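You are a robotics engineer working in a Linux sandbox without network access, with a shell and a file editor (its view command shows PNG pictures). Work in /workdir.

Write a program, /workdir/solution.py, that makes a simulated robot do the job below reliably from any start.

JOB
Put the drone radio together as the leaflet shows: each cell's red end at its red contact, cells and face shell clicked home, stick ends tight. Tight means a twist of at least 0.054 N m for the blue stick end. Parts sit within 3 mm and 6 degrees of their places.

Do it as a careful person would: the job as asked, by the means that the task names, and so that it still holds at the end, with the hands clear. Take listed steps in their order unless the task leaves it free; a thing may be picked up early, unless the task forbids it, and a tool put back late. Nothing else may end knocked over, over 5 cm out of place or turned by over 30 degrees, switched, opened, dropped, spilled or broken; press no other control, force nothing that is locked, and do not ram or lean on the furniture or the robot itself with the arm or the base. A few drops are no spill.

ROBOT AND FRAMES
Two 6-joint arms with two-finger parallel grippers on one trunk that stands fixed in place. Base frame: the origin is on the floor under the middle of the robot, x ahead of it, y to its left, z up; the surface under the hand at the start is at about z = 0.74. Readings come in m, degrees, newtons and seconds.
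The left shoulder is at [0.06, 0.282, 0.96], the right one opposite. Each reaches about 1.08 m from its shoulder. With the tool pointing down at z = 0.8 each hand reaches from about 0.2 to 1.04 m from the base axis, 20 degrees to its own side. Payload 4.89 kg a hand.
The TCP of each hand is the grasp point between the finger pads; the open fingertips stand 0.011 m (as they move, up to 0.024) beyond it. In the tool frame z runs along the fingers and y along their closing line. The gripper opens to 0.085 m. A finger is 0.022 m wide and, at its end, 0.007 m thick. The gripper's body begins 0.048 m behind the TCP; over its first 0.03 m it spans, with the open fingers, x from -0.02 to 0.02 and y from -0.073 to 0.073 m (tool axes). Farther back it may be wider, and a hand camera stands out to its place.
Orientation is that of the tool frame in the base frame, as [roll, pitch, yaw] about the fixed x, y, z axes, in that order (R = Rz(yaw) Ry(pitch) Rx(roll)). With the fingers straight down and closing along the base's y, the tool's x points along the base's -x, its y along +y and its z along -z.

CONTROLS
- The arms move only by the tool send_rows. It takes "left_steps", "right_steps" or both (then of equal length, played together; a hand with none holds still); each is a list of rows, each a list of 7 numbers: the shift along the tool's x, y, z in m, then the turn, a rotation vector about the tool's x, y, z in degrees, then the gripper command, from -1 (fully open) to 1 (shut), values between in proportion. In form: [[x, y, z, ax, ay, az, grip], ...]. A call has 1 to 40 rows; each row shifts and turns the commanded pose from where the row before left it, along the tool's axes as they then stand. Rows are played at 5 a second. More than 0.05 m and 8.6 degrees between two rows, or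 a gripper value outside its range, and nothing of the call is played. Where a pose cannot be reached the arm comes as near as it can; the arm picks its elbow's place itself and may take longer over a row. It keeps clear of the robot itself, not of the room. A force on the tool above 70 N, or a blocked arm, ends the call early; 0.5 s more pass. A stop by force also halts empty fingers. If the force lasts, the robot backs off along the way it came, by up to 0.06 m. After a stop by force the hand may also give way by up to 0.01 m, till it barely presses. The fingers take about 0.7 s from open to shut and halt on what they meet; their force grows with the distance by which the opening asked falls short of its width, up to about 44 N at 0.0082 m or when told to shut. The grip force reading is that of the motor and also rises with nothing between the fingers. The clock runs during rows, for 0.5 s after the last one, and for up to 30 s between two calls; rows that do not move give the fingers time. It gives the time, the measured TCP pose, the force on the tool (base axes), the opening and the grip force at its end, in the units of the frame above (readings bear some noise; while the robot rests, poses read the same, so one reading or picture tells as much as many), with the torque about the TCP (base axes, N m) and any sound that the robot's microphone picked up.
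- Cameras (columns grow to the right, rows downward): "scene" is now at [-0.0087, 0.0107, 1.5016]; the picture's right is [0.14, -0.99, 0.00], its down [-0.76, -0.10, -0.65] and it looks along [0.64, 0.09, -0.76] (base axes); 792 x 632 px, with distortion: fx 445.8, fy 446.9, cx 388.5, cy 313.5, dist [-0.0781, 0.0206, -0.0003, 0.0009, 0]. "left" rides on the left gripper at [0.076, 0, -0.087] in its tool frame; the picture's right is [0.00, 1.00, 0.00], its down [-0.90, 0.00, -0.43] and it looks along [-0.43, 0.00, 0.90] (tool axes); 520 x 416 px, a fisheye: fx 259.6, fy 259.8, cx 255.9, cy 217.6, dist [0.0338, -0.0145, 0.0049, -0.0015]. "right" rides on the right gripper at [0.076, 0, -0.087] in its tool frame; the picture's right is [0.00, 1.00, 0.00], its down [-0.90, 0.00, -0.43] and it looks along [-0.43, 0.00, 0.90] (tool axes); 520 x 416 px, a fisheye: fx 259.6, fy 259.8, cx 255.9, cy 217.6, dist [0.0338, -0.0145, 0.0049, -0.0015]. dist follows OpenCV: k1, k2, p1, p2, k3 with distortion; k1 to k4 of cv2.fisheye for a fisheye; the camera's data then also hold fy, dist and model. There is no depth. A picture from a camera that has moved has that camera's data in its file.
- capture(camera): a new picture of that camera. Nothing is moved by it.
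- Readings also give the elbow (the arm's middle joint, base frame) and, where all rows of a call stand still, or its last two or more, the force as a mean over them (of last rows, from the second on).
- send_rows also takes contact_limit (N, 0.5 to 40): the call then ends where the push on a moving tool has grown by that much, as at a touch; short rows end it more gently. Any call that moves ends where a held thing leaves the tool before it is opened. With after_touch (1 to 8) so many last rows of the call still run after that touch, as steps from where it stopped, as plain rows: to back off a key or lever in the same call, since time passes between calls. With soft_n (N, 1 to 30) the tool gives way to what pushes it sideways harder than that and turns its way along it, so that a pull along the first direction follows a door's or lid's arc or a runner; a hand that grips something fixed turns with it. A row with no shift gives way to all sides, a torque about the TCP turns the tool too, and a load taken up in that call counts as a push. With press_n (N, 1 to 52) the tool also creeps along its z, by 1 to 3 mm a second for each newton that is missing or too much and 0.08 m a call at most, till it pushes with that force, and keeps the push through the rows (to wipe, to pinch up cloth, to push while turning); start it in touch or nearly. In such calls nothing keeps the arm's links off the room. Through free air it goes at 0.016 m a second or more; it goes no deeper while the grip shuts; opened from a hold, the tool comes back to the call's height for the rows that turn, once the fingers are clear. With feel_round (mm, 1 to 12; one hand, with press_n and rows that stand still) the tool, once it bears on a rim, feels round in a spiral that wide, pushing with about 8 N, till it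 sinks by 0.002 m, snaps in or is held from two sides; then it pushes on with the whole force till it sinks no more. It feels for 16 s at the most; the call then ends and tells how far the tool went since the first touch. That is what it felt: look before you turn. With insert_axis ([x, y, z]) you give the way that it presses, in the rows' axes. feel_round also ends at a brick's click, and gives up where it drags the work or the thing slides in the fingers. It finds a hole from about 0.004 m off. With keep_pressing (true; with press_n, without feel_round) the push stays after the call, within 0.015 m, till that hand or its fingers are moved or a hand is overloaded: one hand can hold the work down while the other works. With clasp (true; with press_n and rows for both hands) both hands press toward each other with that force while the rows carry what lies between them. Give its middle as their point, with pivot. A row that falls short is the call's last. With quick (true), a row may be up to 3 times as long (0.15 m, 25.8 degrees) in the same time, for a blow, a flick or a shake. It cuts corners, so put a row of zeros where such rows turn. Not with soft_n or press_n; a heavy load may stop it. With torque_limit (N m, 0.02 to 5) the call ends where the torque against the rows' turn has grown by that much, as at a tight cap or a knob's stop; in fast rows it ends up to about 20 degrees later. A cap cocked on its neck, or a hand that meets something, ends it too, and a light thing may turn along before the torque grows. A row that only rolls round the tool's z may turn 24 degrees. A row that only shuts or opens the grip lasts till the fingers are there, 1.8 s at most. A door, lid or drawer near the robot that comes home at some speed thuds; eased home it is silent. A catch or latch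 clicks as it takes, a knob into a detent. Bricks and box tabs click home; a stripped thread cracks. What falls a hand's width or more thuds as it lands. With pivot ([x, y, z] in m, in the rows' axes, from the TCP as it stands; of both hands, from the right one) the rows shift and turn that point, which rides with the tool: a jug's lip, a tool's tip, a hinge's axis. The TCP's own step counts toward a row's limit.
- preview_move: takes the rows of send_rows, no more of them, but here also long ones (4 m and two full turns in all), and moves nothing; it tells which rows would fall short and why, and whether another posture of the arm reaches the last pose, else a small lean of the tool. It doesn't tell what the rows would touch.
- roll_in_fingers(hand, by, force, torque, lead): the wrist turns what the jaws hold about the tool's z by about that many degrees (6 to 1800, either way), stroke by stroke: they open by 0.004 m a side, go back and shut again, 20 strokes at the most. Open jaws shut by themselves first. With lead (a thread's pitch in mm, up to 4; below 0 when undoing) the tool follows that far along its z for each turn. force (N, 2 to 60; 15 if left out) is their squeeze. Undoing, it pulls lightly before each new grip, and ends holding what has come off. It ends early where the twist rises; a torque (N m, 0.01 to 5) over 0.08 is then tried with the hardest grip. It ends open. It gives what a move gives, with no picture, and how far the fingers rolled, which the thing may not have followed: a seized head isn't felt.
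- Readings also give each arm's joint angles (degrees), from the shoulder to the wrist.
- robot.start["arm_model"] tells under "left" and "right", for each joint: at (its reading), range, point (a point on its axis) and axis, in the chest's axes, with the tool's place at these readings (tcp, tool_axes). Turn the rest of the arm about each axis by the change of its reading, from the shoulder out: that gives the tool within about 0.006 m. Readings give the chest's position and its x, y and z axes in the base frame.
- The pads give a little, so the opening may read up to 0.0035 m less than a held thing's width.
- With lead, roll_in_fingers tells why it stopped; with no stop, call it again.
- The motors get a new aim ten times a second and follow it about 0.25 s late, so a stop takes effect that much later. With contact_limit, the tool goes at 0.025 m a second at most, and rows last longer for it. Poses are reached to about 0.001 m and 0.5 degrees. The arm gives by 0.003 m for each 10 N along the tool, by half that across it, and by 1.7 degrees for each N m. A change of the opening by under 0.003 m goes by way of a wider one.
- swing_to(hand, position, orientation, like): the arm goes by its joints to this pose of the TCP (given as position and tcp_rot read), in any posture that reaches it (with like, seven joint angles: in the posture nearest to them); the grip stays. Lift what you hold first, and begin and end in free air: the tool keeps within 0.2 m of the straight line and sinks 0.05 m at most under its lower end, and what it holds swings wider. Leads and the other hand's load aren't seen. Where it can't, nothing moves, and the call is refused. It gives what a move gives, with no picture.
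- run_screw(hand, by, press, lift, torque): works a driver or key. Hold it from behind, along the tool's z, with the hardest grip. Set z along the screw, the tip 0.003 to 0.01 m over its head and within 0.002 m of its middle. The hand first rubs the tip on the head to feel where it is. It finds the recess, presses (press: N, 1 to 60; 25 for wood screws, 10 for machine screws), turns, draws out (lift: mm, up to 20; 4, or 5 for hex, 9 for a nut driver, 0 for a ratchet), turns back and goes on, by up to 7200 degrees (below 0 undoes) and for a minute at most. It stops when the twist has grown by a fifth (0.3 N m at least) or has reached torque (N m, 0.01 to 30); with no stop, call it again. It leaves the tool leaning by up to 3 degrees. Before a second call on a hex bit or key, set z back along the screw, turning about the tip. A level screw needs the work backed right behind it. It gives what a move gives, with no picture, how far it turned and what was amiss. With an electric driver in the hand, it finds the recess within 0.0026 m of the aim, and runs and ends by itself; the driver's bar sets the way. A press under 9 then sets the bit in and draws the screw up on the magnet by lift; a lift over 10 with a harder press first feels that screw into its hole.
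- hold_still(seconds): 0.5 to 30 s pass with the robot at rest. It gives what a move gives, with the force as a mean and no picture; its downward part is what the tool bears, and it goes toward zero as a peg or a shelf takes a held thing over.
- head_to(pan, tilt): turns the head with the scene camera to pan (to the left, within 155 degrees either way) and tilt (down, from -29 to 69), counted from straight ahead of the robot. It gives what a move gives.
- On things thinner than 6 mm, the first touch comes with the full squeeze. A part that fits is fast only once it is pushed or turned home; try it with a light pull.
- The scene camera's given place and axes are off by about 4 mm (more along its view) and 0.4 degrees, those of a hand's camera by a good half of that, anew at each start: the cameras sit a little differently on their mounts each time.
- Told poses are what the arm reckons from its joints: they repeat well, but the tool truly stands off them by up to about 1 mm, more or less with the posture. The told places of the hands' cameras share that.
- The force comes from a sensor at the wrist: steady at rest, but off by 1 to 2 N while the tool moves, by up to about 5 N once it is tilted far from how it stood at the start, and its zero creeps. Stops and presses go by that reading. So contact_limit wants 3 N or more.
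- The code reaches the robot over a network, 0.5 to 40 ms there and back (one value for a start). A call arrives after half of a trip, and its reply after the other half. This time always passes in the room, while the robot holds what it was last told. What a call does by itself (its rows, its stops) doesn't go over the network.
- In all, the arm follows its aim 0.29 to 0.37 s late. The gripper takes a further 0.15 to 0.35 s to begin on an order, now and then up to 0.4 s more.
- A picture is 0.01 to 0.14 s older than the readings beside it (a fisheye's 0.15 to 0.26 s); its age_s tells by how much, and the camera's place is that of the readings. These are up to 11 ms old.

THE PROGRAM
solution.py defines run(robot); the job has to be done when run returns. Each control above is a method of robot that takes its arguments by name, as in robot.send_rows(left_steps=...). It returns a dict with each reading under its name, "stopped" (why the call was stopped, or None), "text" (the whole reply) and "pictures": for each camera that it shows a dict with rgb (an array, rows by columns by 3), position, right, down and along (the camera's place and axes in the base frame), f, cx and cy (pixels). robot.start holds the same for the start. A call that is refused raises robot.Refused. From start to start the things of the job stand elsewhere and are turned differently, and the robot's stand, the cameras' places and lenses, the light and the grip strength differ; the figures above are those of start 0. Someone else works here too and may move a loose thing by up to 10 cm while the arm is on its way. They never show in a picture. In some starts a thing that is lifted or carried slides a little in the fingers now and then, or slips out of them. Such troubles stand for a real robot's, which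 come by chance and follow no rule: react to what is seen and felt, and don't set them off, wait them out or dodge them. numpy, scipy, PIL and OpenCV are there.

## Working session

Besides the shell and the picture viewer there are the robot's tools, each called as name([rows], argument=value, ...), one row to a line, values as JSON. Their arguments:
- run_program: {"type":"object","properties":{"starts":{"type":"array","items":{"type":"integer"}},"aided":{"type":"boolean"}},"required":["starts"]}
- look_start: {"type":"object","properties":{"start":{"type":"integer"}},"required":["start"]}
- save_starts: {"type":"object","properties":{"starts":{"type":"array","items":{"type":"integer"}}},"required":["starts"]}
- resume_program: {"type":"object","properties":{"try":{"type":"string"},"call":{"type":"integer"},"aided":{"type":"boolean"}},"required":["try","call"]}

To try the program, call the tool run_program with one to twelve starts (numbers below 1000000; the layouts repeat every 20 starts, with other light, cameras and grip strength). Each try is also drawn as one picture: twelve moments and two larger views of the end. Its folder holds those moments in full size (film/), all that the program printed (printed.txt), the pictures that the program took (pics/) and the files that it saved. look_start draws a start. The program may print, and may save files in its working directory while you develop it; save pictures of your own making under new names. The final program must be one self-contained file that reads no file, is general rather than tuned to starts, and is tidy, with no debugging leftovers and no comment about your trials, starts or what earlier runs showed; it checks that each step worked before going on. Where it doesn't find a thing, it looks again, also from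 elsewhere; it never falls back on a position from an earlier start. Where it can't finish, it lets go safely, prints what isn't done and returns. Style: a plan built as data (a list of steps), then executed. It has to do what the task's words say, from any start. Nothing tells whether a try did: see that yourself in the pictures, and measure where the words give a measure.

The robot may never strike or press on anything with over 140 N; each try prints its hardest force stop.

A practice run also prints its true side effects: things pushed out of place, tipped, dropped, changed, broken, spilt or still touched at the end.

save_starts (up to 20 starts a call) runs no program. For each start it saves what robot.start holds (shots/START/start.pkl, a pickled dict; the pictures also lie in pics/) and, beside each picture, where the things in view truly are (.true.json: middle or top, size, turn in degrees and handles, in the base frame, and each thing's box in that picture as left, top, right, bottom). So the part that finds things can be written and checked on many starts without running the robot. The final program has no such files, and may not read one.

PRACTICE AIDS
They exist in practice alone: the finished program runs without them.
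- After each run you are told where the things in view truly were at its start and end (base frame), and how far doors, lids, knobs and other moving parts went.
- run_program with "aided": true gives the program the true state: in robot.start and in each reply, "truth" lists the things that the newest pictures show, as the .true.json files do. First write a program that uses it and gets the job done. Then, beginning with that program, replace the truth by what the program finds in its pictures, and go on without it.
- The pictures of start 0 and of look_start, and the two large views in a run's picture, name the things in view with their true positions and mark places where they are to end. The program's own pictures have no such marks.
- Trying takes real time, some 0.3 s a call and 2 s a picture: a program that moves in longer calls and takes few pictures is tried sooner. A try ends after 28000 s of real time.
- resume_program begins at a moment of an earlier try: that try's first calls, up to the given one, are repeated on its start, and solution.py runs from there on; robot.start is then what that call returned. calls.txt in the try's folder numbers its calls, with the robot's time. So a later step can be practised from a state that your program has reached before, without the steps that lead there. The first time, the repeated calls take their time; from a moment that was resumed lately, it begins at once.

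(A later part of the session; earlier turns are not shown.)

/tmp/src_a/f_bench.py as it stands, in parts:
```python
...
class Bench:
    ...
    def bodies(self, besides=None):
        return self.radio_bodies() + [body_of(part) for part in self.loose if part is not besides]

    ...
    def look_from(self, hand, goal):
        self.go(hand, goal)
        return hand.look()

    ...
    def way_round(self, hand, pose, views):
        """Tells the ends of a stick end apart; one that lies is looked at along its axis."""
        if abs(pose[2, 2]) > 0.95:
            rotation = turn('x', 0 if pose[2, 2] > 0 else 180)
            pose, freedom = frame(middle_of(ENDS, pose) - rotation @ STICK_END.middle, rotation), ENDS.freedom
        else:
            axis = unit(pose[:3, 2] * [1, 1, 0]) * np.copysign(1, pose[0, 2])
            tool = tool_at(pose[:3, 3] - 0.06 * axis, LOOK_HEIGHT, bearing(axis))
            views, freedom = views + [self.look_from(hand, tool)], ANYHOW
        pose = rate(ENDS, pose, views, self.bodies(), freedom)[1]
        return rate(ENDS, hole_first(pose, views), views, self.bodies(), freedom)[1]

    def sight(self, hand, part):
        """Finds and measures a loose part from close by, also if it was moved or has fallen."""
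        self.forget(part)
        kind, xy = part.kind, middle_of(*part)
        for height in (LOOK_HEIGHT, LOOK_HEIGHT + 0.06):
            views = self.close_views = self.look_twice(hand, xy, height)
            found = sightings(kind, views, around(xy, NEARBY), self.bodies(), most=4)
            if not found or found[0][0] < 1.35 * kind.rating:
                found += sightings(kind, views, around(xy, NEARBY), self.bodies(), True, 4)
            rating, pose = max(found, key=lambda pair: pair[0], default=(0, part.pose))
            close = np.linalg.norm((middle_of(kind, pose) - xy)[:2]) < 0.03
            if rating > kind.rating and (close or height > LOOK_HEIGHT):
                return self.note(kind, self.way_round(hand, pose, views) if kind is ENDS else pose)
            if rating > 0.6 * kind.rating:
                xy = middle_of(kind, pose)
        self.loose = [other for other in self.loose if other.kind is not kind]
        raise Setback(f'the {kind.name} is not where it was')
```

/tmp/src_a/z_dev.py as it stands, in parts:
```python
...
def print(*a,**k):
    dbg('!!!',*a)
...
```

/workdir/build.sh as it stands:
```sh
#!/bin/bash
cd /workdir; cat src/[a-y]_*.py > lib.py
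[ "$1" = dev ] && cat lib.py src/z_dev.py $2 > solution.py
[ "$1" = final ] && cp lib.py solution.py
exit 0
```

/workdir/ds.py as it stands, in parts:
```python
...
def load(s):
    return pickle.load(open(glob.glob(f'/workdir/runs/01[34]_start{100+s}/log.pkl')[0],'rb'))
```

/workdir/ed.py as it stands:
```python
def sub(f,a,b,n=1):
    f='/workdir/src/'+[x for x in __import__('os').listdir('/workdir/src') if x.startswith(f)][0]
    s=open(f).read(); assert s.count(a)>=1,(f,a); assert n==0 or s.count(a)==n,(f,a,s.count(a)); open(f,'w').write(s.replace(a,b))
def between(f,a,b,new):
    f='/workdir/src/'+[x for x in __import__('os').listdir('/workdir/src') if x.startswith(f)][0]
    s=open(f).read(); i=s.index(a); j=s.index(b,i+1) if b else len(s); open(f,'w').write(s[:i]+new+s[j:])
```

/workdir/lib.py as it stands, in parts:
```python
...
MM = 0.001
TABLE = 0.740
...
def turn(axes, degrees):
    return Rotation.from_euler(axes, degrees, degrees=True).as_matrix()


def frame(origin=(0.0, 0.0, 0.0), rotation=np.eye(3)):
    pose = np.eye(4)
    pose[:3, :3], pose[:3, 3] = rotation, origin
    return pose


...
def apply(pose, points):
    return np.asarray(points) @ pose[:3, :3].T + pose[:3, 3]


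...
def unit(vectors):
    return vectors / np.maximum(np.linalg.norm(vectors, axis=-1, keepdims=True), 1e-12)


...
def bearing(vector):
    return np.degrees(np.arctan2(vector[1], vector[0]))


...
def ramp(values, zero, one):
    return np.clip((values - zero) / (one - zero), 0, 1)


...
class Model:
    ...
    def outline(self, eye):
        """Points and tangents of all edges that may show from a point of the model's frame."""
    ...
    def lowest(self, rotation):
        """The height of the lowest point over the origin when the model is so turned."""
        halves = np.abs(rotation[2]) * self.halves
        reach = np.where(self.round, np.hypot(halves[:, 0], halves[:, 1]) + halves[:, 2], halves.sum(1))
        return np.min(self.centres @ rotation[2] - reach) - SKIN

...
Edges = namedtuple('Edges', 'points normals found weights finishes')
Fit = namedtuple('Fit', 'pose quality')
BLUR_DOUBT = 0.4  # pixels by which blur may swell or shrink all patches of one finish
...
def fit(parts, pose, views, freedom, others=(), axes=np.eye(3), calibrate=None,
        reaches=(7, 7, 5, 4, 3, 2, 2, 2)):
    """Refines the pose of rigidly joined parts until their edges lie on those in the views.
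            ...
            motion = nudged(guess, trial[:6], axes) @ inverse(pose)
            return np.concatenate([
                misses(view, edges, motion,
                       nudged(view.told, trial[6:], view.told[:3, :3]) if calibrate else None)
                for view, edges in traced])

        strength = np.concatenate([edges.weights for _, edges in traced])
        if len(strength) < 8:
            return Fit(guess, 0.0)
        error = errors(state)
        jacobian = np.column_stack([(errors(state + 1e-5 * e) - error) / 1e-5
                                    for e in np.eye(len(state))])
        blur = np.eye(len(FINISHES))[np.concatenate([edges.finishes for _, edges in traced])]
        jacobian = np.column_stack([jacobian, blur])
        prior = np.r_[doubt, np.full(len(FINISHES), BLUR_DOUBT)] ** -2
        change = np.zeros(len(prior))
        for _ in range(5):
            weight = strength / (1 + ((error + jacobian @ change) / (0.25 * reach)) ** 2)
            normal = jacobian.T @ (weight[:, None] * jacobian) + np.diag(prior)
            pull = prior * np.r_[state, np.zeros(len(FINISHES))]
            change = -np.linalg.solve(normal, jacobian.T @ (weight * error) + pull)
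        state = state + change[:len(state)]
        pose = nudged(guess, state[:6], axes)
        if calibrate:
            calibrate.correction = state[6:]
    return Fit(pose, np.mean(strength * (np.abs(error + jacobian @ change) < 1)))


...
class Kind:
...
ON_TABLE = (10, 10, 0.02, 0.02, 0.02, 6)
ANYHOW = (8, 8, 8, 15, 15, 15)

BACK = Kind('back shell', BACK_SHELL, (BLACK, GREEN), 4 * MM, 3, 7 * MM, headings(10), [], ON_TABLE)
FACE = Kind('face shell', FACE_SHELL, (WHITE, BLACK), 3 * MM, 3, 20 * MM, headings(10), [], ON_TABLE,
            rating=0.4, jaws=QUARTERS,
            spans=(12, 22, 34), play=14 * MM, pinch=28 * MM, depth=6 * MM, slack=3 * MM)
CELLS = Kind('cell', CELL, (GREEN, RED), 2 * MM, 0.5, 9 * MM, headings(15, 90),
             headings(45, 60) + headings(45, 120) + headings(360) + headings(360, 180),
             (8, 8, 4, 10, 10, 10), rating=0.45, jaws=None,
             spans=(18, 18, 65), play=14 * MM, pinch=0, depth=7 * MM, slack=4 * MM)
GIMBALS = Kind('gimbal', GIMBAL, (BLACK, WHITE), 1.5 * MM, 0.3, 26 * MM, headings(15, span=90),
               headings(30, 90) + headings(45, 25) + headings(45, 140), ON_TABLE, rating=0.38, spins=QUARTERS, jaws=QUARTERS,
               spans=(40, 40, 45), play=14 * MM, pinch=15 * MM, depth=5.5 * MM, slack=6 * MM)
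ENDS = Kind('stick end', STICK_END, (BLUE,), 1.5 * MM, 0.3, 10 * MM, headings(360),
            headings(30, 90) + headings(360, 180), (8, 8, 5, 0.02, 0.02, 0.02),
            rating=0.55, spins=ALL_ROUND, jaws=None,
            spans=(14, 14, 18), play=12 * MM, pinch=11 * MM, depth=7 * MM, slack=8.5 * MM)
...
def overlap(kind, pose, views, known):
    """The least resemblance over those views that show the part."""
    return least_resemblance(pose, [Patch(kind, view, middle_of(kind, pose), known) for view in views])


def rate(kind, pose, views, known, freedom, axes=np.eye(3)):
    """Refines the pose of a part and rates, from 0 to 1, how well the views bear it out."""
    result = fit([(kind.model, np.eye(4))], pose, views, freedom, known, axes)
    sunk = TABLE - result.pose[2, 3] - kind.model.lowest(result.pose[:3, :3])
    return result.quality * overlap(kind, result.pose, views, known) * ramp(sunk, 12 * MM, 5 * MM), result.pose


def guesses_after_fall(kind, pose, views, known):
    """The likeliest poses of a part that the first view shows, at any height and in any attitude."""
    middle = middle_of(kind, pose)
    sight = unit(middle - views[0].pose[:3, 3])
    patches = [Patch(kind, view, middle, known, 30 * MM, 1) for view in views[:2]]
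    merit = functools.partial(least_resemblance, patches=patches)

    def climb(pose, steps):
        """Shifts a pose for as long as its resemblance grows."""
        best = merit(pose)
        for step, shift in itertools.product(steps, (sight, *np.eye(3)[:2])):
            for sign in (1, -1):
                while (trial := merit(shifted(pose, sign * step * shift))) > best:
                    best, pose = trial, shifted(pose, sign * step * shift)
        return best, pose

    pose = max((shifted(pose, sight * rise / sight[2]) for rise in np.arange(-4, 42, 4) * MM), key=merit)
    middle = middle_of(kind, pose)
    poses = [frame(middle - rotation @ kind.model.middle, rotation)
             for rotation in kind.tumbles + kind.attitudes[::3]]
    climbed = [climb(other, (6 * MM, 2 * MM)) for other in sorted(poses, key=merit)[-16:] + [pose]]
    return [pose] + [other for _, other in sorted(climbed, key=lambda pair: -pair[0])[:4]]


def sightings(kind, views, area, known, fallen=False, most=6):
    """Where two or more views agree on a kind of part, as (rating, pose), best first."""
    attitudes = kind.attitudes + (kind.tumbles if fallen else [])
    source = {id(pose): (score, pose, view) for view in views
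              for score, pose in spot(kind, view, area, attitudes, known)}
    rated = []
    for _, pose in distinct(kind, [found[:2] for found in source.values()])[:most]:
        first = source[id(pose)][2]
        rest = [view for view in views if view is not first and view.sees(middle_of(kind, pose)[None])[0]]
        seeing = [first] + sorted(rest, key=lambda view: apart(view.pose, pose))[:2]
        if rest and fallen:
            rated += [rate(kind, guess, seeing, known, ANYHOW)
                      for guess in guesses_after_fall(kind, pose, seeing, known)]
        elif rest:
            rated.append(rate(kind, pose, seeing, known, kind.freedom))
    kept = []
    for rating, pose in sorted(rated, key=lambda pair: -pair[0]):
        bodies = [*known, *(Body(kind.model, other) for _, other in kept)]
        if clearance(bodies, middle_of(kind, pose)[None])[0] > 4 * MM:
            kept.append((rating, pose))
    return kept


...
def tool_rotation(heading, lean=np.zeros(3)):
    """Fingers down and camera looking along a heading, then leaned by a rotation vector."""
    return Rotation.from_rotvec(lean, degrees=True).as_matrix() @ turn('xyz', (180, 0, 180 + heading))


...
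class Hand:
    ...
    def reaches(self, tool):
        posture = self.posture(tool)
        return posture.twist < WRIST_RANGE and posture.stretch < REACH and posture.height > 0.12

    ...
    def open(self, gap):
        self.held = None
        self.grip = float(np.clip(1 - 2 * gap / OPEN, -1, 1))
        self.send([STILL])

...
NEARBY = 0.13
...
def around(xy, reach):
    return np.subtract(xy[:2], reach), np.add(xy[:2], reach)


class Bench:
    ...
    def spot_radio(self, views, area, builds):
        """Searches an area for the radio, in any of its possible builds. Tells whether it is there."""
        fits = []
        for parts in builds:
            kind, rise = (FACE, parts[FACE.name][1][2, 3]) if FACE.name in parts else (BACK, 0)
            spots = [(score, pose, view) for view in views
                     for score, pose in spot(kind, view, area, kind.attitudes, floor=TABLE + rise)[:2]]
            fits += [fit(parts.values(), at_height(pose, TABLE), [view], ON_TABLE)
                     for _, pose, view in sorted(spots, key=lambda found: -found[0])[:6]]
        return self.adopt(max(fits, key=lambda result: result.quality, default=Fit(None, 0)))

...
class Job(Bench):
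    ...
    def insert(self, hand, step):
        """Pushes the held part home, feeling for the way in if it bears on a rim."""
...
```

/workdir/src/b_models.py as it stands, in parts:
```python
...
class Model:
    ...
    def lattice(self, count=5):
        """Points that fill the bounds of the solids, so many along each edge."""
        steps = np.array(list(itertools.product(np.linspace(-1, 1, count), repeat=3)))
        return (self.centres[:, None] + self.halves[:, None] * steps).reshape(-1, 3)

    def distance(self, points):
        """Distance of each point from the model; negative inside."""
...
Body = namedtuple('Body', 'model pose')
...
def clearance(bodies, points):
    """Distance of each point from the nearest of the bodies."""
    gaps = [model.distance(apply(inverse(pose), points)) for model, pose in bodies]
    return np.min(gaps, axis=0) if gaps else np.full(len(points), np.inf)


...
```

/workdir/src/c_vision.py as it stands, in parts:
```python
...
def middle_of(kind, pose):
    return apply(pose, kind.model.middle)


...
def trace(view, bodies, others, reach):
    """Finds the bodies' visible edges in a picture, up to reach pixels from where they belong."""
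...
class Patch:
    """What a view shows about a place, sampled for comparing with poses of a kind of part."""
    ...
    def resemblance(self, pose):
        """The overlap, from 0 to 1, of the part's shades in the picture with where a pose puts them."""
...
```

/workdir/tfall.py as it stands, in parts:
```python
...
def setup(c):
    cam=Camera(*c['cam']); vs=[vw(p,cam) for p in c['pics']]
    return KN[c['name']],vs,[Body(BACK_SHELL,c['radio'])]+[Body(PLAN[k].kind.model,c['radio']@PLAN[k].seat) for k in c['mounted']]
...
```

```bash
cd /workdir && cat src/z_dev.py x_inject.py rs.sh so.sh tr.sh ed.py lg.py tfall.py mkcases.py; diff -r /tmp/src_a src
```

```text
# ---- development wrapper (not part of the final program) ----
import pickle as _pk, time as _tm, traceback as _tb, sys as _sys, builtins as _bi
def _ps(T):
    return f"{np.round(T[:3,3]*1000,1).tolist()} {np.round(Rotation.from_matrix(T[:3,:3]).as_euler('zyx',degrees=True),1).tolist() if abs(T[2,2])>0.9 else np.round(T[:3,2],3).tolist()}"
class _Rec:
    def __init__(s,robot,out):
        s.r=robot; s.start=robot.start; s.Refused=robot.Refused; s.log=[]; s.out=out
    def __getattr__(s,name):
        def f(**k):
            if _tm.time()-_T0>4500: raise RuntimeError('dev time limit')
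            r=getattr(s.r,name)(**k)
            q={a:b for a,b in r.items()}
            if 'pictures' in q: q['pictures']={c:{**p,'rgb':cv2.imencode('.png',p['rgb'])[1].tobytes()} for c,p in q['pictures'].items()}
            s.log.append((name,k,q)); n=len(s.log)
            fr=_sys._getframe(1); st=[]
            while fr is not None and len(st)<4:
                if fr.f_code.co_name not in('call','send','wrapped','<listcomp>'): st.append(fr.f_code.co_name)
                fr=fr.f_back
            who='<'.join(st[:3])
            if name=='capture':
                tr=[f"{t['name'][-6:]}{np.round(np.array(t['centre'])*1000).astype(int).tolist()}y{t['yaw']:.0f}t{t['tilt']}" for t in r.get('truth') or [] if any(w in t['name'] for w in('shell','lithium','gimbal','stick end'))]
                _bi.print(f"#{n} capture {k['camera']} {who}",file=s.out,flush=True)
                if tr: _bi.print('   T',' '.join(tr).replace(', ',','),file=s.out,flush=True)
            else:
                h=k.get('hand') or ('left' if 'left_steps' in k else 'right' if 'right_steps' in k else getattr(_sys._getframe(1).f_locals.get('self'),'side','left'))
                known=('time','left_','right_','chest','head pan','left joints allow','right joints allow')
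                ex=' | '.join(l for l in r['text'].split('\n') if not l.startswith(known)).replace("the force on the tool changed by as much as was asked; the commanded pose now lies on the row's line, as far along as the tool got",'TOUCH')
                op={a:(len(b) if a.endswith('steps') else b) for a,b in k.items()}
                if h+'_position' in r:
                    _bi.print(f"#{n} t{r['time']:.0f} {who} {name if name!='send_rows' else ''}{list(op.values())} {h[0]} p{np.round(np.array(r[h+'_position'])*1000,1).tolist()} r{r[h+'_tcp_rot']} F{r.get(h+'_mean force') or r[h+'_contact_force']} Tz{r[h+'_ft_torque'][2]} g{r[h+'_finger_gap']*1000:.1f}/{r[h+'_grasp_force']:.0f} {ex}".replace(', ',','),file=s.out,flush=True)
                else: _bi.print(f"#{n} {name} {ex}",file=s.out,flush=True)
            return r
        return f
_run=run
_T0=_tm.time()
_out=None
def dbg(*a): _bi.print('  ',*a,file=_out,flush=True)
def print(*a,**k):
    dbg('!!!',*a)
_fit=fit
def fit(parts,pose,views,*a,**k):
    f=_fit(parts,pose,views,*a,**k); fr=_sys._getframe(1)
    names=[]
    while fr is not None: names.append(fr.f_code.co_name); fr=fr.f_back
    if 'sightings' not in names and 'spot_radio' not in names and 'weigh_up' not in names:
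        nm={id(BACK_SHELL):'back',id(FACE_SHELL):'face',id(CELL):'cell',id(GIMBAL):'gimbal',id(STICK_END):'end'}.get(id(list(parts)[0][0]),'?')
        dbg('fit',names[0],nm,len(views),_ps(f.pose),'d',np.round((f.pose[:3,3]-pose[:3,3])*1000,1).tolist(),'%.1fdeg'%np.degrees(Rotation.from_matrix(pose[:3,:3].T@f.pose[:3,:3]).magnitude()),'q%.2f'%f[1])
    return f
_sightings=sightings
def sightings(kind,views,area,known,fallen=False,most=6):
    r=_sightings(kind,views,area,known,fallen,most)
    dbg('sight',kind.name,len(views),'fallen' if fallen else '',' ; '.join(f"{a:.2f} {np.round(middle_of(kind,p)*1000).astype(int).tolist()} {np.round(p[:3,2],2).tolist() if p[2,2]<0.995 else ''}" for a,p in r[:3]))
    return r
def run(robot):
    global _out
    _out=open('out.txt','w'); rec=_Rec(robot,_out); t=_tm.time()
    try: (globals().get('experiment') or _run)(rec)
    except Exception:
        _tb.print_exc(file=_out); _bi.print('CRASH',_tb.format_exc()[-300:])
    finally:
        dbg('real time',round(_tm.time()-t),'cpu',round(_tm.process_time()))
        st=dict(robot.start); st.pop('pictures',None)
        _pk.dump((st,rec.log),open('log.pkl','wb'))
_bring=Job.bring; _dropped={}; _rng=None
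DROP_KINDS=('cell','gimbal','face shell','stick end')
def _bring2(self,hand,step):
    global _rng
    if _rng is None: _rng=np.random.default_rng(int(self.radio[0,3]*1e7))
    if step.name not in _dropped and step.kind.name in DROP_KINDS:
        tool=self.setting_for(hand,step); _dropped[step.name]=1
        h=self.way_height(hand,tool); hand.move(at_height(hand.aim,h))
        f=_rng.uniform(0.05,1.0); a=hand.aim
        w0,w1=hand.winding(a),hand.winding(tool)
        hand.move(tool_at(a[:3,3]+f*(tool-a)[:3,3],h,w0+f*(w1-w0)))
        dbg('!!! DROP',step.name,round(f,2),_ps(hand.pose@hand.held.pose))
        g=float(1-2*(hand.gap+0.01)/OPEN)
        hand.robot.send_rows(**{hand.side+'_steps':[[0,0,0,0,0,0,g]]*3})
        hand.send([STILL]*5)
    _bring(self,hand,step)
Job.bring=_bring2
#!/bin/bash
# rs.sh RUN : short story of each start
for d in /workdir/runs/$1*; do echo "== $(basename $d)"; grep '!!!\|real time\|Error' $d/out.txt | sed 's/   !!! //; s/mount the //; s/tighten the/T/; s/ out of the fingers//; s/\] \[.*/]/; s/, /,/g' | cut -c1-${2:-75} | uniq -c | sed 's/^ *1 //; s/^ *//' | tr '\n' '|'; echo; done
#!/bin/bash
# so.sh RUN [awk start pattern] [lines]
f=$(ls -d /workdir/runs/$1* | tail -1)/out.txt
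grep -v '^   T' $f | grep -v 'capture\|move<travel<go\|move<park' | awk -v p="${2:-.}" '$0~p{f=1} f' | head -${3:-60} | sed 's/<perform//; s/, /,/g' | cut -c1-${4:-200}
#!/bin/bash
# tr.sh RUN NAMEPATTERN [n]: how the truth of a thing changed, with the setbacks between
f=$(ls -d /workdir/runs/$1* | tail -1)/out.txt
awk -v w="$2" '/^#/{c=$1} /!!!/{sub(/ *!!! /,""); sub(/mount the /,""); print c, substr($0,1,60); next} /^   T/{s=""; for(i=1;i<=NF;i++) if($i ~ w) s=s" "$i; if(s!=p && s!="") {print c s; p=s}}' $f | head -${3:-40}
def sub(f,a,b,n=1):
    f='/workdir/src/'+[x for x in __import__('os').listdir('/workdir/src') if x.startswith(f)][0]
    s=open(f).read(); assert s.count(a)>=1,(f,a); assert n==0 or s.count(a)==n,(f,a,s.count(a)); open(f,'w').write(s.replace(a,b))
def between(f,a,b,new):
    f='/workdir/src/'+[x for x in __import__('os').listdir('/workdir/src') if x.startswith(f)][0]
    s=open(f).read(); i=s.index(a); j=s.index(b,i+1) if b else len(s); open(f,'w').write(s[:i]+new+s[j:])
from dv import *
import glob
def loadrun(n):
    d=glob.glob(f'/workdir/runs/{n}*')[-1]
    st,L=pickle.load(open(d+'/log.pkl','rb')); gap={'left':0.085,'right':0.085}; P={}
    for i,(name,k,r) in enumerate(L,1):
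        for h in gap: gap[h]=r.get(h+'_finger_gap',gap[h])
        if name=='capture':
            p=dict(r['pictures'][k['camera']]); p['rgb']=cv2.imdecode(np.frombuffer(p['rgb'],np.uint8),1); P[i]=(p,gap.get(k['camera']),k['camera'],r.get('truth'))
    return L,P
def vw(e,cam):
    p,gap,side=e[:3]; v=View(p,cam,[Body(gripper_model(gap),camera_pose(p)@inverse(CAMERA_MOUNT))]); v.tool=camera_pose(p)@inverse(CAMERA_MOUNT); return v
def sheet(ims,name,cols=2):
    from PIL import Image
    h=max(i.shape[0] for i in ims); w=max(i.shape[1] for i in ims); rows=-(-len(ims)//cols); S=np.zeros((rows*h,cols*w,3),np.uint8)
    for k,i in enumerate(ims): S[k//cols*h:k//cols*h+i.shape[0],k%cols*w:k%cols*w+i.shape[1]]=i
    Image.fromarray(S).save('/workdir/v/'+name+'.png')
I=np.eye(4)
def prep(n,guess,first=8):
    L,P=loadrun(n); ids=sorted(P); cam=Camera(); V={i:vw(P[i],cam) for i in ids if P[i][2]=='left'}
    R=frame((guess[0],guess[1],TABLE),turn('z',guess[2])); C=[V[i] for i in ids[first:first+4]]
    f=fit([(BACK_SHELL,I)],R,C,ON_TABLE,calibrate=cam,reaches=(9,9,7,5,4,3,2,2,2))
    return L,P,V,cam,f.pose
import sys,time; sys.path.insert(0,'/workdir')
from lg import *
from multiprocessing import Pool
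cv2.setNumThreads(1)
KN={k.name:k for k in (CELLS,GIMBALS,FACE,ENDS)}
def setup(c):
    cam=Camera(*c['cam']); vs=[vw(p,cam) for p in c['pics']]
    return KN[c['name']],vs,[Body(BACK_SHELL,c['radio'])]+[Body(PLAN[k].kind.model,c['radio']@PLAN[k].seat) for k in c['mounted']]
def one(c):
    k,vs,B=setup(c); t0=time.time()
    f=sightings(k,vs,around(c['xy'],NEARBY),B,most=4)+sightings(k,vs,around(c['xy'],NEARBY),B,True,4); f.sort(key=lambda p:-p[0])
    f=[(r,p) for r,p in f if all(np.linalg.norm(middle_of(k,p)-u['centre'])>0.012 for u in c['others'])]
    r,p=f[0] if f else (0,np.eye(4)); e=np.linalg.norm(middle_of(k,p)-c['truth']['centre'])*1000
    tilt=np.degrees(np.arccos(np.clip(p[2,2],-1,1)))
    wrong=max([q for q,u in f if np.linalg.norm(middle_of(k,u)-c['truth']['centre'])>0.02],default=0)
    return r/k.rating,e,tilt,time.time()-t0,wrong/k.rating
if __name__=='__main__':
    C=pickle.load(open(sys.argv[1],'rb')); idx=[i for i,c in enumerate(C) if len(sys.argv)<3 or c['name'].startswith(sys.argv[2])]
    R=np.array(Pool(2).map(one,[C[i] for i in idx],1))
    for i,r in zip(idx,R):
        c=C[i]
        if r[0]<1.2 or r[1]>4 or r[4]>0.8: print(i,c['run'][-3:],c['name'],c['ids'],np.round(np.array(c['truth']['centre'])*1000).astype(int),'t',c['truth']['tilt'],'->',r)
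    print(len(R),'found',np.sum((R[:,0]>1)&(R[:,1]<5)),'wrong',np.sum((R[:,0]>1)&(R[:,1]>=5)),'median',np.median(R,0))
import sys,re; sys.path.insert(0,'/workdir')
from st import *
NAMES={'cell':'lithium cell','gimbal':'stick gimbal','face shell':'radio face shell','stick end':'blue stick end'}
cases=[]
for d in sorted(sum([glob.glob(f'/workdir/runs/{p}*') for p in sys.argv[2:]],[])):
    n=d.split('/')[-1]; lines=open(d+'/out.txt').read().split('\n'); todo=[]; caps=[]; last=None; hot=False
    for l in lines:
        m=re.match(r'#(\d+) capture (\w+)',l)
        if m: caps.append((int(m[1]),m[2]))
        if 'fit measure_radio' in l or 'fit calibrate' in l:
            if float(l.split('q')[-1])>0.53: m=re.findall(r'\[(.*?)\]',l); last=(*np.array(eval(m[0]))[:2]/1000,eval(m[1])[0])
        m=re.match(r'   sight (cell|gimbal|face shell|stick end) 2 fallen(.*)',l)
        if m and caps[-1][1]=='left': todo.append((m[1],caps[-2][0],caps[-1][0],last,m[2][:6]))
    if not todo: continue
    L,P,V,cam,R=prep(n,firstradio(n)); seen={}
    for name,a,b,rad,old in todo:
        T=P[b][3]; Rr=frame((rad[0],rad[1],TABLE),turn('z',rad[2])); xy=V[b].tool[:2,3]
        sh=[t for t in T if t['name']=='radio back shell']
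        if sh and sh[0]['centre'][2]>0.753: continue
        mounted=[]; loose=[]
        for t in T:
            if t['name'] not in NAMES.values(): continue
            st=[k for k,s in enumerate(PLAN) if NAMES[s.kind.name]==t['name'] and np.linalg.norm(middle_of(s.kind,Rr@s.seat)-t['centre'])<0.004 and (t['tilt']<4 or s.kind is CELLS)]
            (mounted.append(st[0]) if st else loose.append(t))
        tg=[t for t in loose if t['name']==NAMES[name] and np.abs(np.array(t['centre'][:2])-xy).max()<0.1]
        if not tg: continue
        t=min(tg,key=lambda t:np.linalg.norm(np.array(t['centre'][:2])-xy)); key=(name,tuple(np.round(np.array(t['centre'])*200)),tuple(np.round(V[b].tool[:3,3]*50)))
        if key in seen: continue
        seen[key]=1
        cases.append(dict(run=n,name=name,ids=(a,b),pics=[P[a][:3],P[b][:3]],cam=(cam.hue,cam.correction),radio=Rr,mounted=mounted,truth=t,others=[u for u in tg if u is not t],xy=xy,old=old))
pickle.dump(cases,open(sys.argv[1],'wb')); print(len(cases),{k:sum(c['name']==k for c in cases) for k in NAMES})
diff -r /tmp/src_a/b_models.py src/b_models.py
189,190c189,190
<                 rod(RING, 0, 0, 18.1, 29.7, 29.9), rod(BLACK, 0, 0, 14.35, 29.9, 30.15),
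<                 rod(STEEL, 0, 0, 2.2, 30, 45, False)])
---
>                 rod(STEEL, 0, 0, 18.05, 21.1, 21.2), rod(RING, 0, 0, 18.1, 29.7, 29.9),
>                 rod(BLACK, 0, 0, 14.35, 29.9, 30.15), rod(STEEL, 0, 0, 2.2, 30, 45, False)])
diff -r /tmp/src_a/c_vision.py src/c_vision.py
292,309c292,317
< def resemblance(kind, pose, view, others):
<     """The overlap, from 0 to 1, of a part's shades in a picture with where a pose puts them."""
<     eye, middle, step = view.pose[:3, 3], middle_of(kind, pose), kind.grain / 2
<     grid = grid_about(middle[:2], [int((kind.model.radius + 12 * MM) / step)] * 2, step, middle[2])
<     points = grid.reshape(-1, 3)
<     _, finish, owner = cast([Body(kind.model, pose), *others], eye, unit(points - eye))
<     own = (owner == 0).reshape(grid.shape[:2]).astype(np.uint8)
<     near = cv2.distanceTransform(1 - own, cv2.DIST_L2, 3).ravel() * step < 10 * MM
<     usable = near & view.sees(points) & (finish != STEEL)
<     if np.sum(usable & (owner == 0)) < 0.3 * max(1, np.sum((owner == 0) & (finish != STEEL))):
<         return np.nan
<     maps, scores = view.shades(points), []
<     for shade in kind.shades:
<         due = SHADE_OF[finish] == shade
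<         inside, outside = usable & due & (owner == 0), usable & ~due & (owner <= 0)
<         if inside.sum() > 8:
<             scores.append(maps[shade][inside].sum() / (inside.sum() + maps[shade][outside].sum()))
<     return np.mean(scores) if scores else np.nan
---
> class Patch:
>     """What a view shows about a place, sampled for comparing with poses of a kind of part."""
> 
>     def __init__(self, kind, view, middle, known, margin=12 * MM, coarseness=0.5):
>         self.kind, self.eye, self.step = kind, view.pose[:3, 3], kind.grain * coarseness
>         grid = grid_about(middle[:2], [int((kind.model.radius + margin) / self.step)] * 2, self.step, middle[2])
>         points, self.shape = grid.reshape(-1, 3), grid.shape[:2]
>         self.rays, self.seen, self.maps = unit(points - self.eye), view.sees(points), view.shades(points)
>         self.depth, self.finish, _ = cast(known, self.eye, self.rays)
> 
>     def resemblance(self, pose):
>         """The overlap, from 0 to 1, of the part's shades in the picture with where a pose puts them."""
>         depth, finish, _ = cast([Body(self.kind.model, pose)], self.eye, self.rays)
>         own = depth < self.depth
>         finish = np.where(own, finish, self.finish)
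>         away = cv2.distanceTransform((~own).reshape(self.shape).astype(np.uint8), cv2.DIST_L2, 3)
>         usable = (away.ravel() * self.step < 10 * MM) & self.seen & (finish != STEEL)
>         if np.sum(usable & own) < 0.3 * max(1, np.sum(own & (finish != STEEL))):
>             return np.nan
>         scores = []
>         for shade in self.kind.shades:
>             due, shown = SHADE_OF[finish] == shade, self.maps[shade]
>             inside, outside = usable & due & own, usable & ~due & (own | np.isinf(self.depth))
>             if inside.sum() * self.step ** 2 > 2 * self.kind.grain ** 2:
>                 scores.append(shown[inside].sum() / (inside.sum() + shown[outside].sum()))
>         return np.mean(scores) if scores else np.nan
diff -r /tmp/src_a/d_kinds.py src/d_kinds.py
57a58,62
> def least_resemblance(pose, patches):
>     scores = np.array([patch.resemblance(pose) for patch in patches])
>     return np.nanmin(scores) if np.isfinite(scores).any() else 0.0
> 
> 
60,61c65
<     scores = np.array([resemblance(kind, pose, view, known) for view in views])
<     return np.nanmin(scores) if np.isfinite(scores).any() else 0.0
---
>     return least_resemblance(pose, [Patch(kind, view, middle_of(kind, pose), known) for view in views])
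74,76c78,91
<     sight = middle - views[0].pose[:3, 3]
<     poses = [shifted(pose, sight * rise / sight[2]) for rise in np.arange(-4, 42, 4) * MM]
<     pose = max(poses, key=lambda pose: overlap(kind, pose, views, known))
---
>     sight = unit(middle - views[0].pose[:3, 3])
>     patches = [Patch(kind, view, middle, known, 30 * MM, 1) for view in views[:2]]
>     merit = functools.partial(least_resemblance, patches=patches)
> 
>     def climb(pose, steps):
>         """Shifts a pose for as long as its resemblance grows."""
>         best = merit(pose)
>         for step, shift in itertools.product(steps, (sight, *np.eye(3)[:2])):
>             for sign in (1, -1):
>                 while (trial := merit(shifted(pose, sign * step * shift))) > best:
>                     best, pose = trial, shifted(pose, sign * step * shift)
>         return best, pose
> 
>     pose = max((shifted(pose, sight * rise / sight[2]) for rise in np.arange(-4, 42, 4) * MM), key=merit)
80c95,96
<     return [pose] + sorted(poses, key=lambda pose: -overlap(kind, pose, views, known))[:5]
---
>     climbed = [climb(other, (6 * MM, 2 * MM)) for other in sorted(poses, key=merit)[-16:] + [pose]]
>     return [pose] + [other for _, other in sorted(climbed, key=lambda pair: -pair[0])[:4]]
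```

```bash
cd /workdir && ./build.sh && cat > /tmp/c1.py <<'EOF'
import sys; sys.path.insert(0,'/workdir')
from tfall import *
C=pickle.load(open('/workdir/cases1.pkl','rb'))
def pen(k,p,B):
    pts=k.model.lattice(4); pts=pts[k.model.distance(pts)<1e-6]
    c=clearance(B,apply(p,pts)); return c.min()*1000,np.mean(c<-0.001)
def go(i):
    c=C[i]; k,vs,B=setup(c)
    f=sightings(k,vs,around(c['xy'],NEARBY),B,True,4)
    out=[f"{i} {c['run']} {c['name']} truth {np.round(np.array(c['truth']['centre'])*1000)} t{c['truth']['tilt']}"]
    for r,p in f[:3]:
        ne=[len(trace(v,[Body(k.model,p)],B,2).points) for v in vs]
        out.append(f"   {r:.2f} {np.round(middle_of(k,p)*1000)} z{p[2,2]:.2f} pen {np.round(pen(k,p,B),2)} edges {ne} res {[round(float(Patch(k,v,middle_of(k,p),B).resemblance(p)),2) for v in vs]}")
    return '\n'.join(out)
if __name__=='__main__':
    for s in Pool(2).map(go,[1,14,15,37,44,45,2,38],1): print(s)
EOF
OMP_NUM_THREADS=1 python /tmp/c1.py
```

```text
1 024_start133 gimbal truth [559. 126. 760.] t90
   0.62 [558. 126. 759.] z-0.09 pen [24.72  0.  ] edges [121, 143] res [0.71, 0.76]
   0.46 [585. 126. 761.] z-0.90 pen [10.02  0.  ] edges [56, 30] res [0.84, 0.86]
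   0.17 [563. 141. 792.] z-0.90 pen [38.26  0.  ] edges [93, 72] res [0.66, 0.64]
14 025_start136 gimbal truth [616. 113. 760.] t90
   0.80 [679. 154. 755.] z-0.74 pen [-1.85  0.03] edges [0, 24] res [0.99, 0.96]
   0.48 [616. 113. 759.] z-0.02 pen [17.44  0.  ] edges [121, 105] res [0.76, 0.74]
   0.15 [678. 153. 794.] z-0.02 pen [17.18  0.  ] edges [65, 69] res [0.46, 0.45]
15 025_start136 gimbal truth [616. 113. 760.] t90
   0.60 [663. 149. 795.] z-0.79 pen [27.31  0.  ] edges [27, 16] res [0.99, 0.99]
   0.49 [616. 113. 758.] z-0.03 pen [17.38  0.  ] edges [117, 91] res [0.75, 0.76]
   0.21 [672. 159. 768.] z-0.90 pen [3.91 0.  ] edges [46, 20] res [0.48, 0.49]
37 025_start142 gimbal truth [686. 119. 782.] t37
   0.45 [791.  33. 758.] z-0.74 pen [36.22  0.  ] edges [22, 61] res [nan, 0.55]
   0.38 [686. 119. 775.] z-0.65 pen [-4.53  0.04] edges [59, 54] res [0.75, 0.74]
   0.13 [670. 208. 791.] z0.13 pen [3.18 0.  ] edges [33, 48] res [0.35, 0.51]
44 025_start154 gimbal truth [479.  40. 773.] t0
   0.82 [476.  32. 764.] z-0.74 pen [1.05 0.  ] edges [18, 0] res [0.82, 0.83]
   0.14 [510.  66. 759.] z-0.79 pen [-1.74  0.02] edges [89, 76] res [0.56, 0.63]
   0.12 [501. 114. 768.] z-0.75 pen [0.46 0.  ] edges [33, 44] res [0.45, 0.47]
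45 025_start154 gimbal truth [479.  40. 773.] t0
   0.82 [478.  40. 774.] z1.00 pen [0.81 0.  ] edges [143, 138] res [0.89, 0.9]
   0.68 [495.  17. 753.] z-0.74 pen [-1.85  0.07] edges [38, 13] res [0.73, 0.82]
   0.12 [464.  68. 773.] z-0.66 pen [-6.71  0.03] edges [63, 85] res [0.55, 0.63]
2 024_start133 face shell truth [659. 186. 776.] t5
   0.16 [657. 197. 777.] z0.98 pen [-8.68  0.01] edges [376, 317] res [0.54, 0.6]
   0.06 [661. 146. 762.] z1.00 pen [-7.81  0.05] edges [345, 389] res [0.36, 0.36]
38 025_start142 face shell truth [682. 204. 780.] t14
   0.14 [682. 195. 787.] z0.99 pen [-2.82  0.  ] edges [363, 383] res [0.49, 0.52]
   0.09 [781. 131. 776.] z1.00 pen [-8.99  0.01] edges [114, 254] res [0.59, 0.57]
   0.07 [768. 178. 792.] z0.96 pen [-6.4   0.02] edges [89, 191] res [0.51, 0.43]
```

```bash
cd /workdir && python - <<'EOF'
from ed import *
sub('c_',"Fit = namedtuple('Fit', 'pose quality')","Fit = namedtuple('Fit', 'pose quality edges', defaults=(0.0, 0))")
sub('c_',"            return Fit(guess, 0.0)","            return Fit(guess)")
sub('c_',"    return Fit(pose, np.mean(strength * (np.abs(error + jacobian @ change) < 1)))","    return Fit(pose, np.mean(strength * (np.abs(error + jacobian @ change) < 1)), len(strength))")
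sub('f_',"default=Fit(None, 0)","default=Fit(None)")
between('d_',"def rate(","def guesses_after_fall",'''def rate(kind, pose, views, known, freedom, axes=np.eye(3), exposure=0.0):
    """Refines the pose of a part and rates, from 0 to 1, how well the views bear it out.

    exposure is the share of its outline that has to show for a full rating.
    """
    pose, quality, edges = fit([(kind.model, np.eye(4))], pose, views, freedom, known, axes)
    sunk = TABLE - pose[2, 3] - kind.model.lowest(pose[:3, :3])
    due = exposure * len(views) * len(kind.model.outline(np.ones(3))[0])
    rating = quality * overlap(kind, pose, views, known) * ramp(sunk, 12 * MM, 5 * MM)
    return rating * min(1, (edges + 1) / (due + 1)) ** 2, pose


''')
sub('d_','''    climbed = [climb(other, (6 * MM, 2 * MM)) for other in sorted(poses, key=merit)[-16:] + [pose]]
    return [pose] + [other for _, other in sorted(climbed, key=lambda pair: -pair[0])[:4]]''','''    poses = sorted(poses, key=merit, reverse=True)[:16]
    climbed = [climb(other, (6 * MM, 2 * MM)) for other in poses + [pose]]
    return [pose, *poses[:3]] + [other for _, other in sorted(climbed, key=lambda pair: -pair[0])[:4]]''')
sub('d_',"rated += [rate(kind, guess, seeing, known, ANYHOW)\n","rated += [rate(kind, guess, seeing, known, ANYHOW, exposure=0.15)\n")
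EOF
./build.sh; python - <<'EOF'
from lib import *
for k in (CELLS,GIMBALS,FACE,ENDS): print(k.name,len(k.model.outline(np.ones(3))[0]))
EOF
time OMP_NUM_THREADS=1 python tfall.py cases1.pkl
```

```text
cell 228
gimbal 450
face shell 1296
stick end 186
1 133 gimbal (231, 233) [559 126 760] t 90 -> [ 1.63  1.38 94.99 16.93  0.81]
11 147 stick end (310, 312) [528  26 747] t 88 -> [ 1.63  2.4  86.9   2.02  1.57]
19 136 stick end (341, 343) [710 -47 747] t 86 -> [  1.62 134.86   0.43   2.18   1.62]
29 141 gimbal (210, 212) [614 139 773] t 0 -> [ 0.71 12.6   0.   25.14  0.21]
37 142 gimbal (227, 229) [686 119 782] t 37 -> [  0.8    6.96 130.89  23.76   0.73]
38 142 face shell (295, 297) [682 204 780] t 14 -> [ 1.08  1.05 14.69 36.87  0.34]
44 154 gimbal (232, 234) [479  40 773] t 0 -> [ 0.79 12.51  0.   20.66  0.37]
52 155 stick end (309, 311) [674 -62 747] t 86 -> [  1.72 151.49  90.51   1.91   1.72]
53 155 stick end (313, 315) [674 -62 747] t 86 -> [  1.63 151.16  89.98   2.19   1.63]
59 167 gimbal (244, 246) [594 215 770] t 10 -> [ 1.22  8.46  0.   16.01  0.64]
61 167 stick end (355, 357) [560  51 749] t 180 -> [ 1.62 97.79  0.    2.51  1.62]
67 found 59 wrong 5 median [ 1.65  1.05 85.06 13.68  0.06]
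real	7m15.671s
user	13m31.250s
sys	0m34.454s
```

```bash
cd /workdir && cp -r src /tmp/src_b && ls runs/025_start137 runs/025_start154 && cat runs/025_start154/printed.txt | head -30; ls runs | tail -5; ./tr.sh 025_start137 'm_cell|cell' 30
```

```text
runs/025_start137:
calls.txt
film
film.png
log.pkl
out.txt
pics
printed.txt
solution.py

runs/025_start154:
calls.txt
film
film.png
log.pkl
out.txt
pics
printed.txt
solution.py
025_start142
025_start150
025_start154
025_start155
025_start167
#3 cell[460,281,749]y-129t0 cell[472,59,757]y-85t3
#37 DROP first cell 0.55 [526.7, 104.7, 783.4] [-0.372, -0.928, 
#39 first cell: the cell slipped out of the fingers
#44 cell[460,281,749]y-129t0 cell[525,107,759]y-118t57
#58 cell[460,281,749]y-129t0 cell[571,143,783]y-134t55
#60 cell[460,281,749]y-129t0 cell[573,143,775]y-135t55
#69 cell[460,281,749]y-129t0 cell[575,144,759]y-135t57
#71 first cell: it is not home
#87 cell[460,281,749]y-129t0 cell[576,144,784]y-136t56
#87 first cell: the radio has been moved
#98 cell[460,281,749]y-129t0 cell[517,-46,762]y134t50
#114 first cell: the fingers missed the cell
#119 cell[488,332,749]y-129t41 cell[517,-46,762]y134t50
#141 cell[575,143,786]y-136t42 cell[517,-46,762]y134t50
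#141 first cell: the radio has been moved
#148 cell[511,36,749]y90t5 cell[517,-46,762]y134t50
#166 cell[575,144,814]y-136t7 cell[517,-46,762]y134t50
#166 first cell: the radio has been moved
#173 cell[519,34,749]y-135t11 cell[517,-46,762]y134t50
#191 cell[576,144,813]y-136t12 cell[517,-46,762]y134t50
#191 first cell: the radio has been moved
#202 cell[503,-63,759]y134t136 cell[518,-47,761]y134t46
#217 first cell: the fingers met something
#221 cell[503,-63,758]y134t136 cell[518,-47,761]y134t46
#236 first cell: the fingers met something
#255 first cell: the fingers met something
#259 cell[503,-63,758]y134t137 cell[518,-48,761]y134t46
#274 first cell: the fingers met something
#293 first cell: the fingers met something
#297 cell[503,-63,758]y134t138 cell[518,-48,761]y134t46
```

```bash
cd /workdir && grep -h 'feel_round\|insert' runs/025_start*/out.txt | grep -v '^   T' | grep -B1 -A0 ', 3\]\|,3\]' | cut -c1-420 | head -40
```

```text
#214 t462 feel<insert<mount [13,8] l p[660.8,248.6,781.4] r[179.8,-3.4,-165.3] F[0.7,-0.5,0.5] Tz0.04 g40.0/43 stopped in row 8 (left hand): TOUCH
#215 t480 insert<mount<carry_out [3,8,3] l p[659.8,245.1,776.2] r[179.8,-2.7,-164.2] F[-0.17,-0.12,7.27] Tz-0.02 g40.0/43 the left tool went since the first touch: [0.0004,-0.0031,-0.0001]
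--
#62 t141 feel<insert<mount [14,12] l p[574.3,144.9,781.7] r[179.9,1.2,-135.2] F[0.0,0.5,-0.1] Tz-0.01 g17.5/38 stopped in row 8 (left hand): TOUCH
#63 t158 insert<mount<carry_out [3,12,3] l p[574.9,144.0,775.4] r[179.4,1.0,-136.2] F[-0.23,0.54,7.54] Tz0.05 g17.5/38 the left tool went since the first touch: [0.0007,-0.0013,-0.0055]
--
#378 t724 feel<insert<mount [11,5] l p[753.3,21.5,815.2] r[-179.7,1.4,177.0] F[0.0,0.3,-0.2] Tz0.02 g14.0/25 stopped in row 5 (left hand): TOUCH
#379 t741 insert<mount<carry_out [3,8,3] l p[754.6,18.2,810.8] r[-180.0,2.0,177.2] F[-0.45,0.57,7.99] Tz0.03 g14.0/25 the left tool went since the first touch: [0.0008,-0.0027,-0.0001]
#499 t1054 feel<insert<mount [11,5] l p[758.4,114.1,816.0] r[-180.0,1.4,178.9] F[-0.7,0.9,0.5] Tz0.01 g14.0/25 stopped in row 5 (left hand): TOUCH
#500 t1058 insert<mount<carry_out [3,8,3] l p[755.7,114.5,811.0] r[-180.0,1.5,178.9] F[-0.97,1.11,6.72] Tz0.02 g14.0/25 the left tool went since the first touch: [-0.0028,0.0006,-0.005] | stopped in row 3 (left hand): it sank and bears again,or is held from two sides; the commanded pose is now the measured one
--
#194 t400 feel<insert<mount [12,8] l p[623.6,165.3,782.6] r[179.7,-2.4,-173.2] F[0.1,-0.4,1.7] Tz0.03 g40.0/28 stopped in row 8 (left hand): TOUCH
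#195 t405 insert<mount<carry_out [3,8,3] l p[624.9,167.3,776.8] r[179.8,-1.1,-173.1] F[-0.34,-0.26,7.27] Tz0.02 g40.0/28 the left tool went since the first touch: [0.0012,0.0019,-0.0056] | stopped in row 3 (left hand): it sank and bears again,or is held from two sides; the commanded pose is now the measured one
--
#228 t490 feel<insert<mount [12,8] l p[628.3,151.4,791.3] r[179.2,-4.4,178.1] F[-0.2,-0.3,1.5] Tz0.0 g40.0/33 stopped in row 6 (left hand): TOUCH
#229 t496 insert<mount<carry_out [3,8,3] l p[629.3,153.2,785.6] r[179.8,-3.2,178.1] F[0.29,-0.3,6.84] Tz-0.01 g40.0/33 the left tool went since the first touch: [0.0011,0.0019,-0.0056] | stopped in row 3 (left hand): it sank and bears again,or is held from two sides; the commanded pose is now the measured one
--
#338 t724 feel<insert<mount [11,5] l p[626.0,57.1,816.3] r[179.9,1.3,177.8] F[-0.2,-0.3,1.2] Tz0.02 g14.0/34 stopped in row 5 (left hand): TOUCH
#339 t742 insert<mount<carry_out [3,8,3] l p[626.1,53.5,811.5] r[179.8,1.9,176.7] F[-0.26,-0.21,7.98] Tz0.03 g14.0/33 the left tool went since the first touch: [-0.0002,-0.0034,-0.0001]
#463 t1062 feel<insert<mount [11,5] l p[630.2,149.7,816.7] r[-179.6,0.4,177.5] F[1.1,-0.6,1.2] Tz0.02 g14.0/33 stopped in row 5 (left hand): TOUCH
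#464 t1074 insert<mount<carry_out [3,8,3] l p[627.3,146.6,810.9] r[-179.7,0.4,177.5] F[0.7,-0.03,7.73] Tz0.0 g14.0/33 the left tool went since the first touch: [-0.0028,-0.003,-0.0056] | stopped in row 3 (left hand): it sank and bears again,or is held from two sides; the commanded pose is now the measured one
--
#260 t548 feel<insert<mount [13,8] l p[724.4,197.3,781.7] r[179.3,-2.8,175.3] F[0.8,-0.1,1.1] Tz0.01 g40.0/26 stopped in row 8 (left hand): TOUCH
#261 t551 insert<mount<carry_out [3,8,3] l p[724.4,197.5,776.0] r[179.6,-1.5,175.1] F[0.16,0.06,6.35] Tz0.01 g40.0/26 the left tool went since the first touch: [-0.0001,0.0,-0.0055] | stopped in row 3 (left hand): it sank and bears again,or is held from two sides; the commanded pose is now the measured one
--
#453 t1002 feel<insert<mount [11,5] l p[724.3,197.5,816.2] r[-179.8,1.3,175.3] F[0.7,0.2,-2.9] Tz-0.01 g14.0/26 stopped in row 5 (left hand): TOUCH
#454 t1020 insert<mount<carry_out [3,8,3] l p[724.6,194.8,812.0] r[-179.7,1.5,174.5] F[0.31,0.37,7.44] Tz0.01 g14.0/26 the left tool went since the first touch: [-0.0002,-0.0029,-0.0009]
--
#63 t136 feel<insert<mount [14,12] l p[548.6,112.2,778.1] r[180.0,0.1,-90.1] F[-0.3,1.0,1.4] Tz0.0 g17.7/24 stopped in row 10 (left hand): TOUCH
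#64 t154 insert<mount<carry_out [3,12,3] l p[551.8,112.0,777.7] r[-179.8,0.2,-90.8] F[-0.08,0.08,7.44] Tz0.11 g17.7/24 the left tool went since the first touch: [0.0032,0.0002,-0.0006]
--
#92 t198 feel<insert<mount [14,12] l p[548.0,115.5,777.1] r[179.9,-11.8,-89.8] F[-0.1,-0.2,0.7] Tz-0.01 g17.7/24 stopped in row 10 (left hand): TOUCH
#93 t215 insert<mount<carry_out [3,12,3] l p[550.5,114.9,776.8] r[179.9,-11.8,-89.9] F[-0.28,0.03,7.5] Tz-0.16 g17.7/24 the left tool went since the first touch: [0.0024,-0.0004,-0.0004]
--
#303 t770 feel<insert<mount [13,8] l p[488.9,36.8,782.7] r[-179.8,-2.3,162.4] F[0.3,-0.2,0.2] Tz0.0 g39.9/24 stopped in row 8 (left hand): TOUCH
#304 t788 insert<mount<carry_out [3,8,3] l p[487.5,34.6,777.6] r[-179.7,-1.2,161.5] F[-0.05,0.18,7.38] Tz-0.01 g39.9/24 the left tool went since the first touch: [-0.0016,-0.0021,-0.0047]
--
#483 t1184 feel<insert<mount [11,5] l p[483.4,35.6,818.1] r[-179.8,1.2,177.6] F[0.9,-0.3,0.9] Tz0.02 g13.9/24 stopped in row 4 (left hand): TOUCH
#484 t1201 insert<mount<carry_out [3,8,3] l p[481.5,37.2,812.1] r[-179.6,1.3,177.1] F[0.18,0.28,7.6] Tz0.0 g13.9/24 the left tool went since the first touch: [-0.0018,0.0019,-0.0052]
#583 t1448 feel<insert<mount [11,5] l p[511.6,127.3,817.9] r[179.9,1.6,176.9] F[0.4,0.9,0.7] Tz0.0 g13.9/24 stopped in row 4 (left hand): TOUCH
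```

```bash
cd /workdir && python - <<'EOF'
from ed import *
# 1 tracking
sub('f_','''                found += sightings(kind, views, around(xy, NEARBY), self.bodies(), True, 4)
''','''                found += sightings(kind, views, around(xy, NEARBY), self.bodies(), True, 4)
                found.append(rate(kind, part.pose, views, self.bodies(), ANYHOW, exposure=EXPOSURE))
''')
sub('d_',"exposure=0.15","exposure=EXPOSURE")
sub('d_',"ANYHOW = (8, 8, 8, 15, 15, 15)\n","ANYHOW = (8, 8, 8, 15, 15, 15)\nEXPOSURE = 0.15     # the share of its outline that a fallen part has to show\n")
# 2 way round
between('f_',"            axis = unit(pose[:3, 2] * [1, 1, 0])","        pose = rate(ENDS, pose, views, self.bodies(), freedom)[1]",'''            heading = bearing(pose[:3, 2] * np.copysign(1, pose[0, 2]))
            tools = [frame(middle_of(ENDS, pose), tool_rotation(heading) @ turn('y', lean))
                     @ frame([0.06 + lean / 500, 0, -0.095]) for lean in (-30, -15, 0)]
            views, freedom = views + [self.look_from(hand, tool) for tool in tools if hand.reaches(tool)][:1], ANYHOW
''')
EOF
grep -n "def way_round" -A14 src/f_bench.py
```

```text
191:    def way_round(self, hand, pose, views):
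192-        """Tells the ends of a stick end apart; one that lies is looked at along its axis."""
193-        if abs(pose[2, 2]) > 0.95:
194-            rotation = turn('x', 0 if pose[2, 2] > 0 else 180)
195-            pose, freedom = frame(middle_of(ENDS, pose) - rotation @ STICK_END.middle, rotation), ENDS.freedom
196-        else:
197-            heading = bearing(pose[:3, 2] * np.copysign(1, pose[0, 2]))
198-            tools = [frame(middle_of(ENDS, pose), tool_rotation(heading) @ turn('y', lean))
199-                     @ frame([0.06 + lean / 500, 0, -0.095]) for lean in (-30, -15, 0)]
200-            views, freedom = views + [self.look_from(hand, tool) for tool in tools if hand.reaches(tool)][:1], ANYHOW
201-        pose = rate(ENDS, pose, views, self.bodies(), freedom)[1]
202-        return rate(ENDS, hole_first(pose, views), views, self.bodies(), freedom)[1]
203-
204-    def sight(self, hand, part):
205-        """Finds and measures a loose part from close by, also if it was moved or has fallen."""
```

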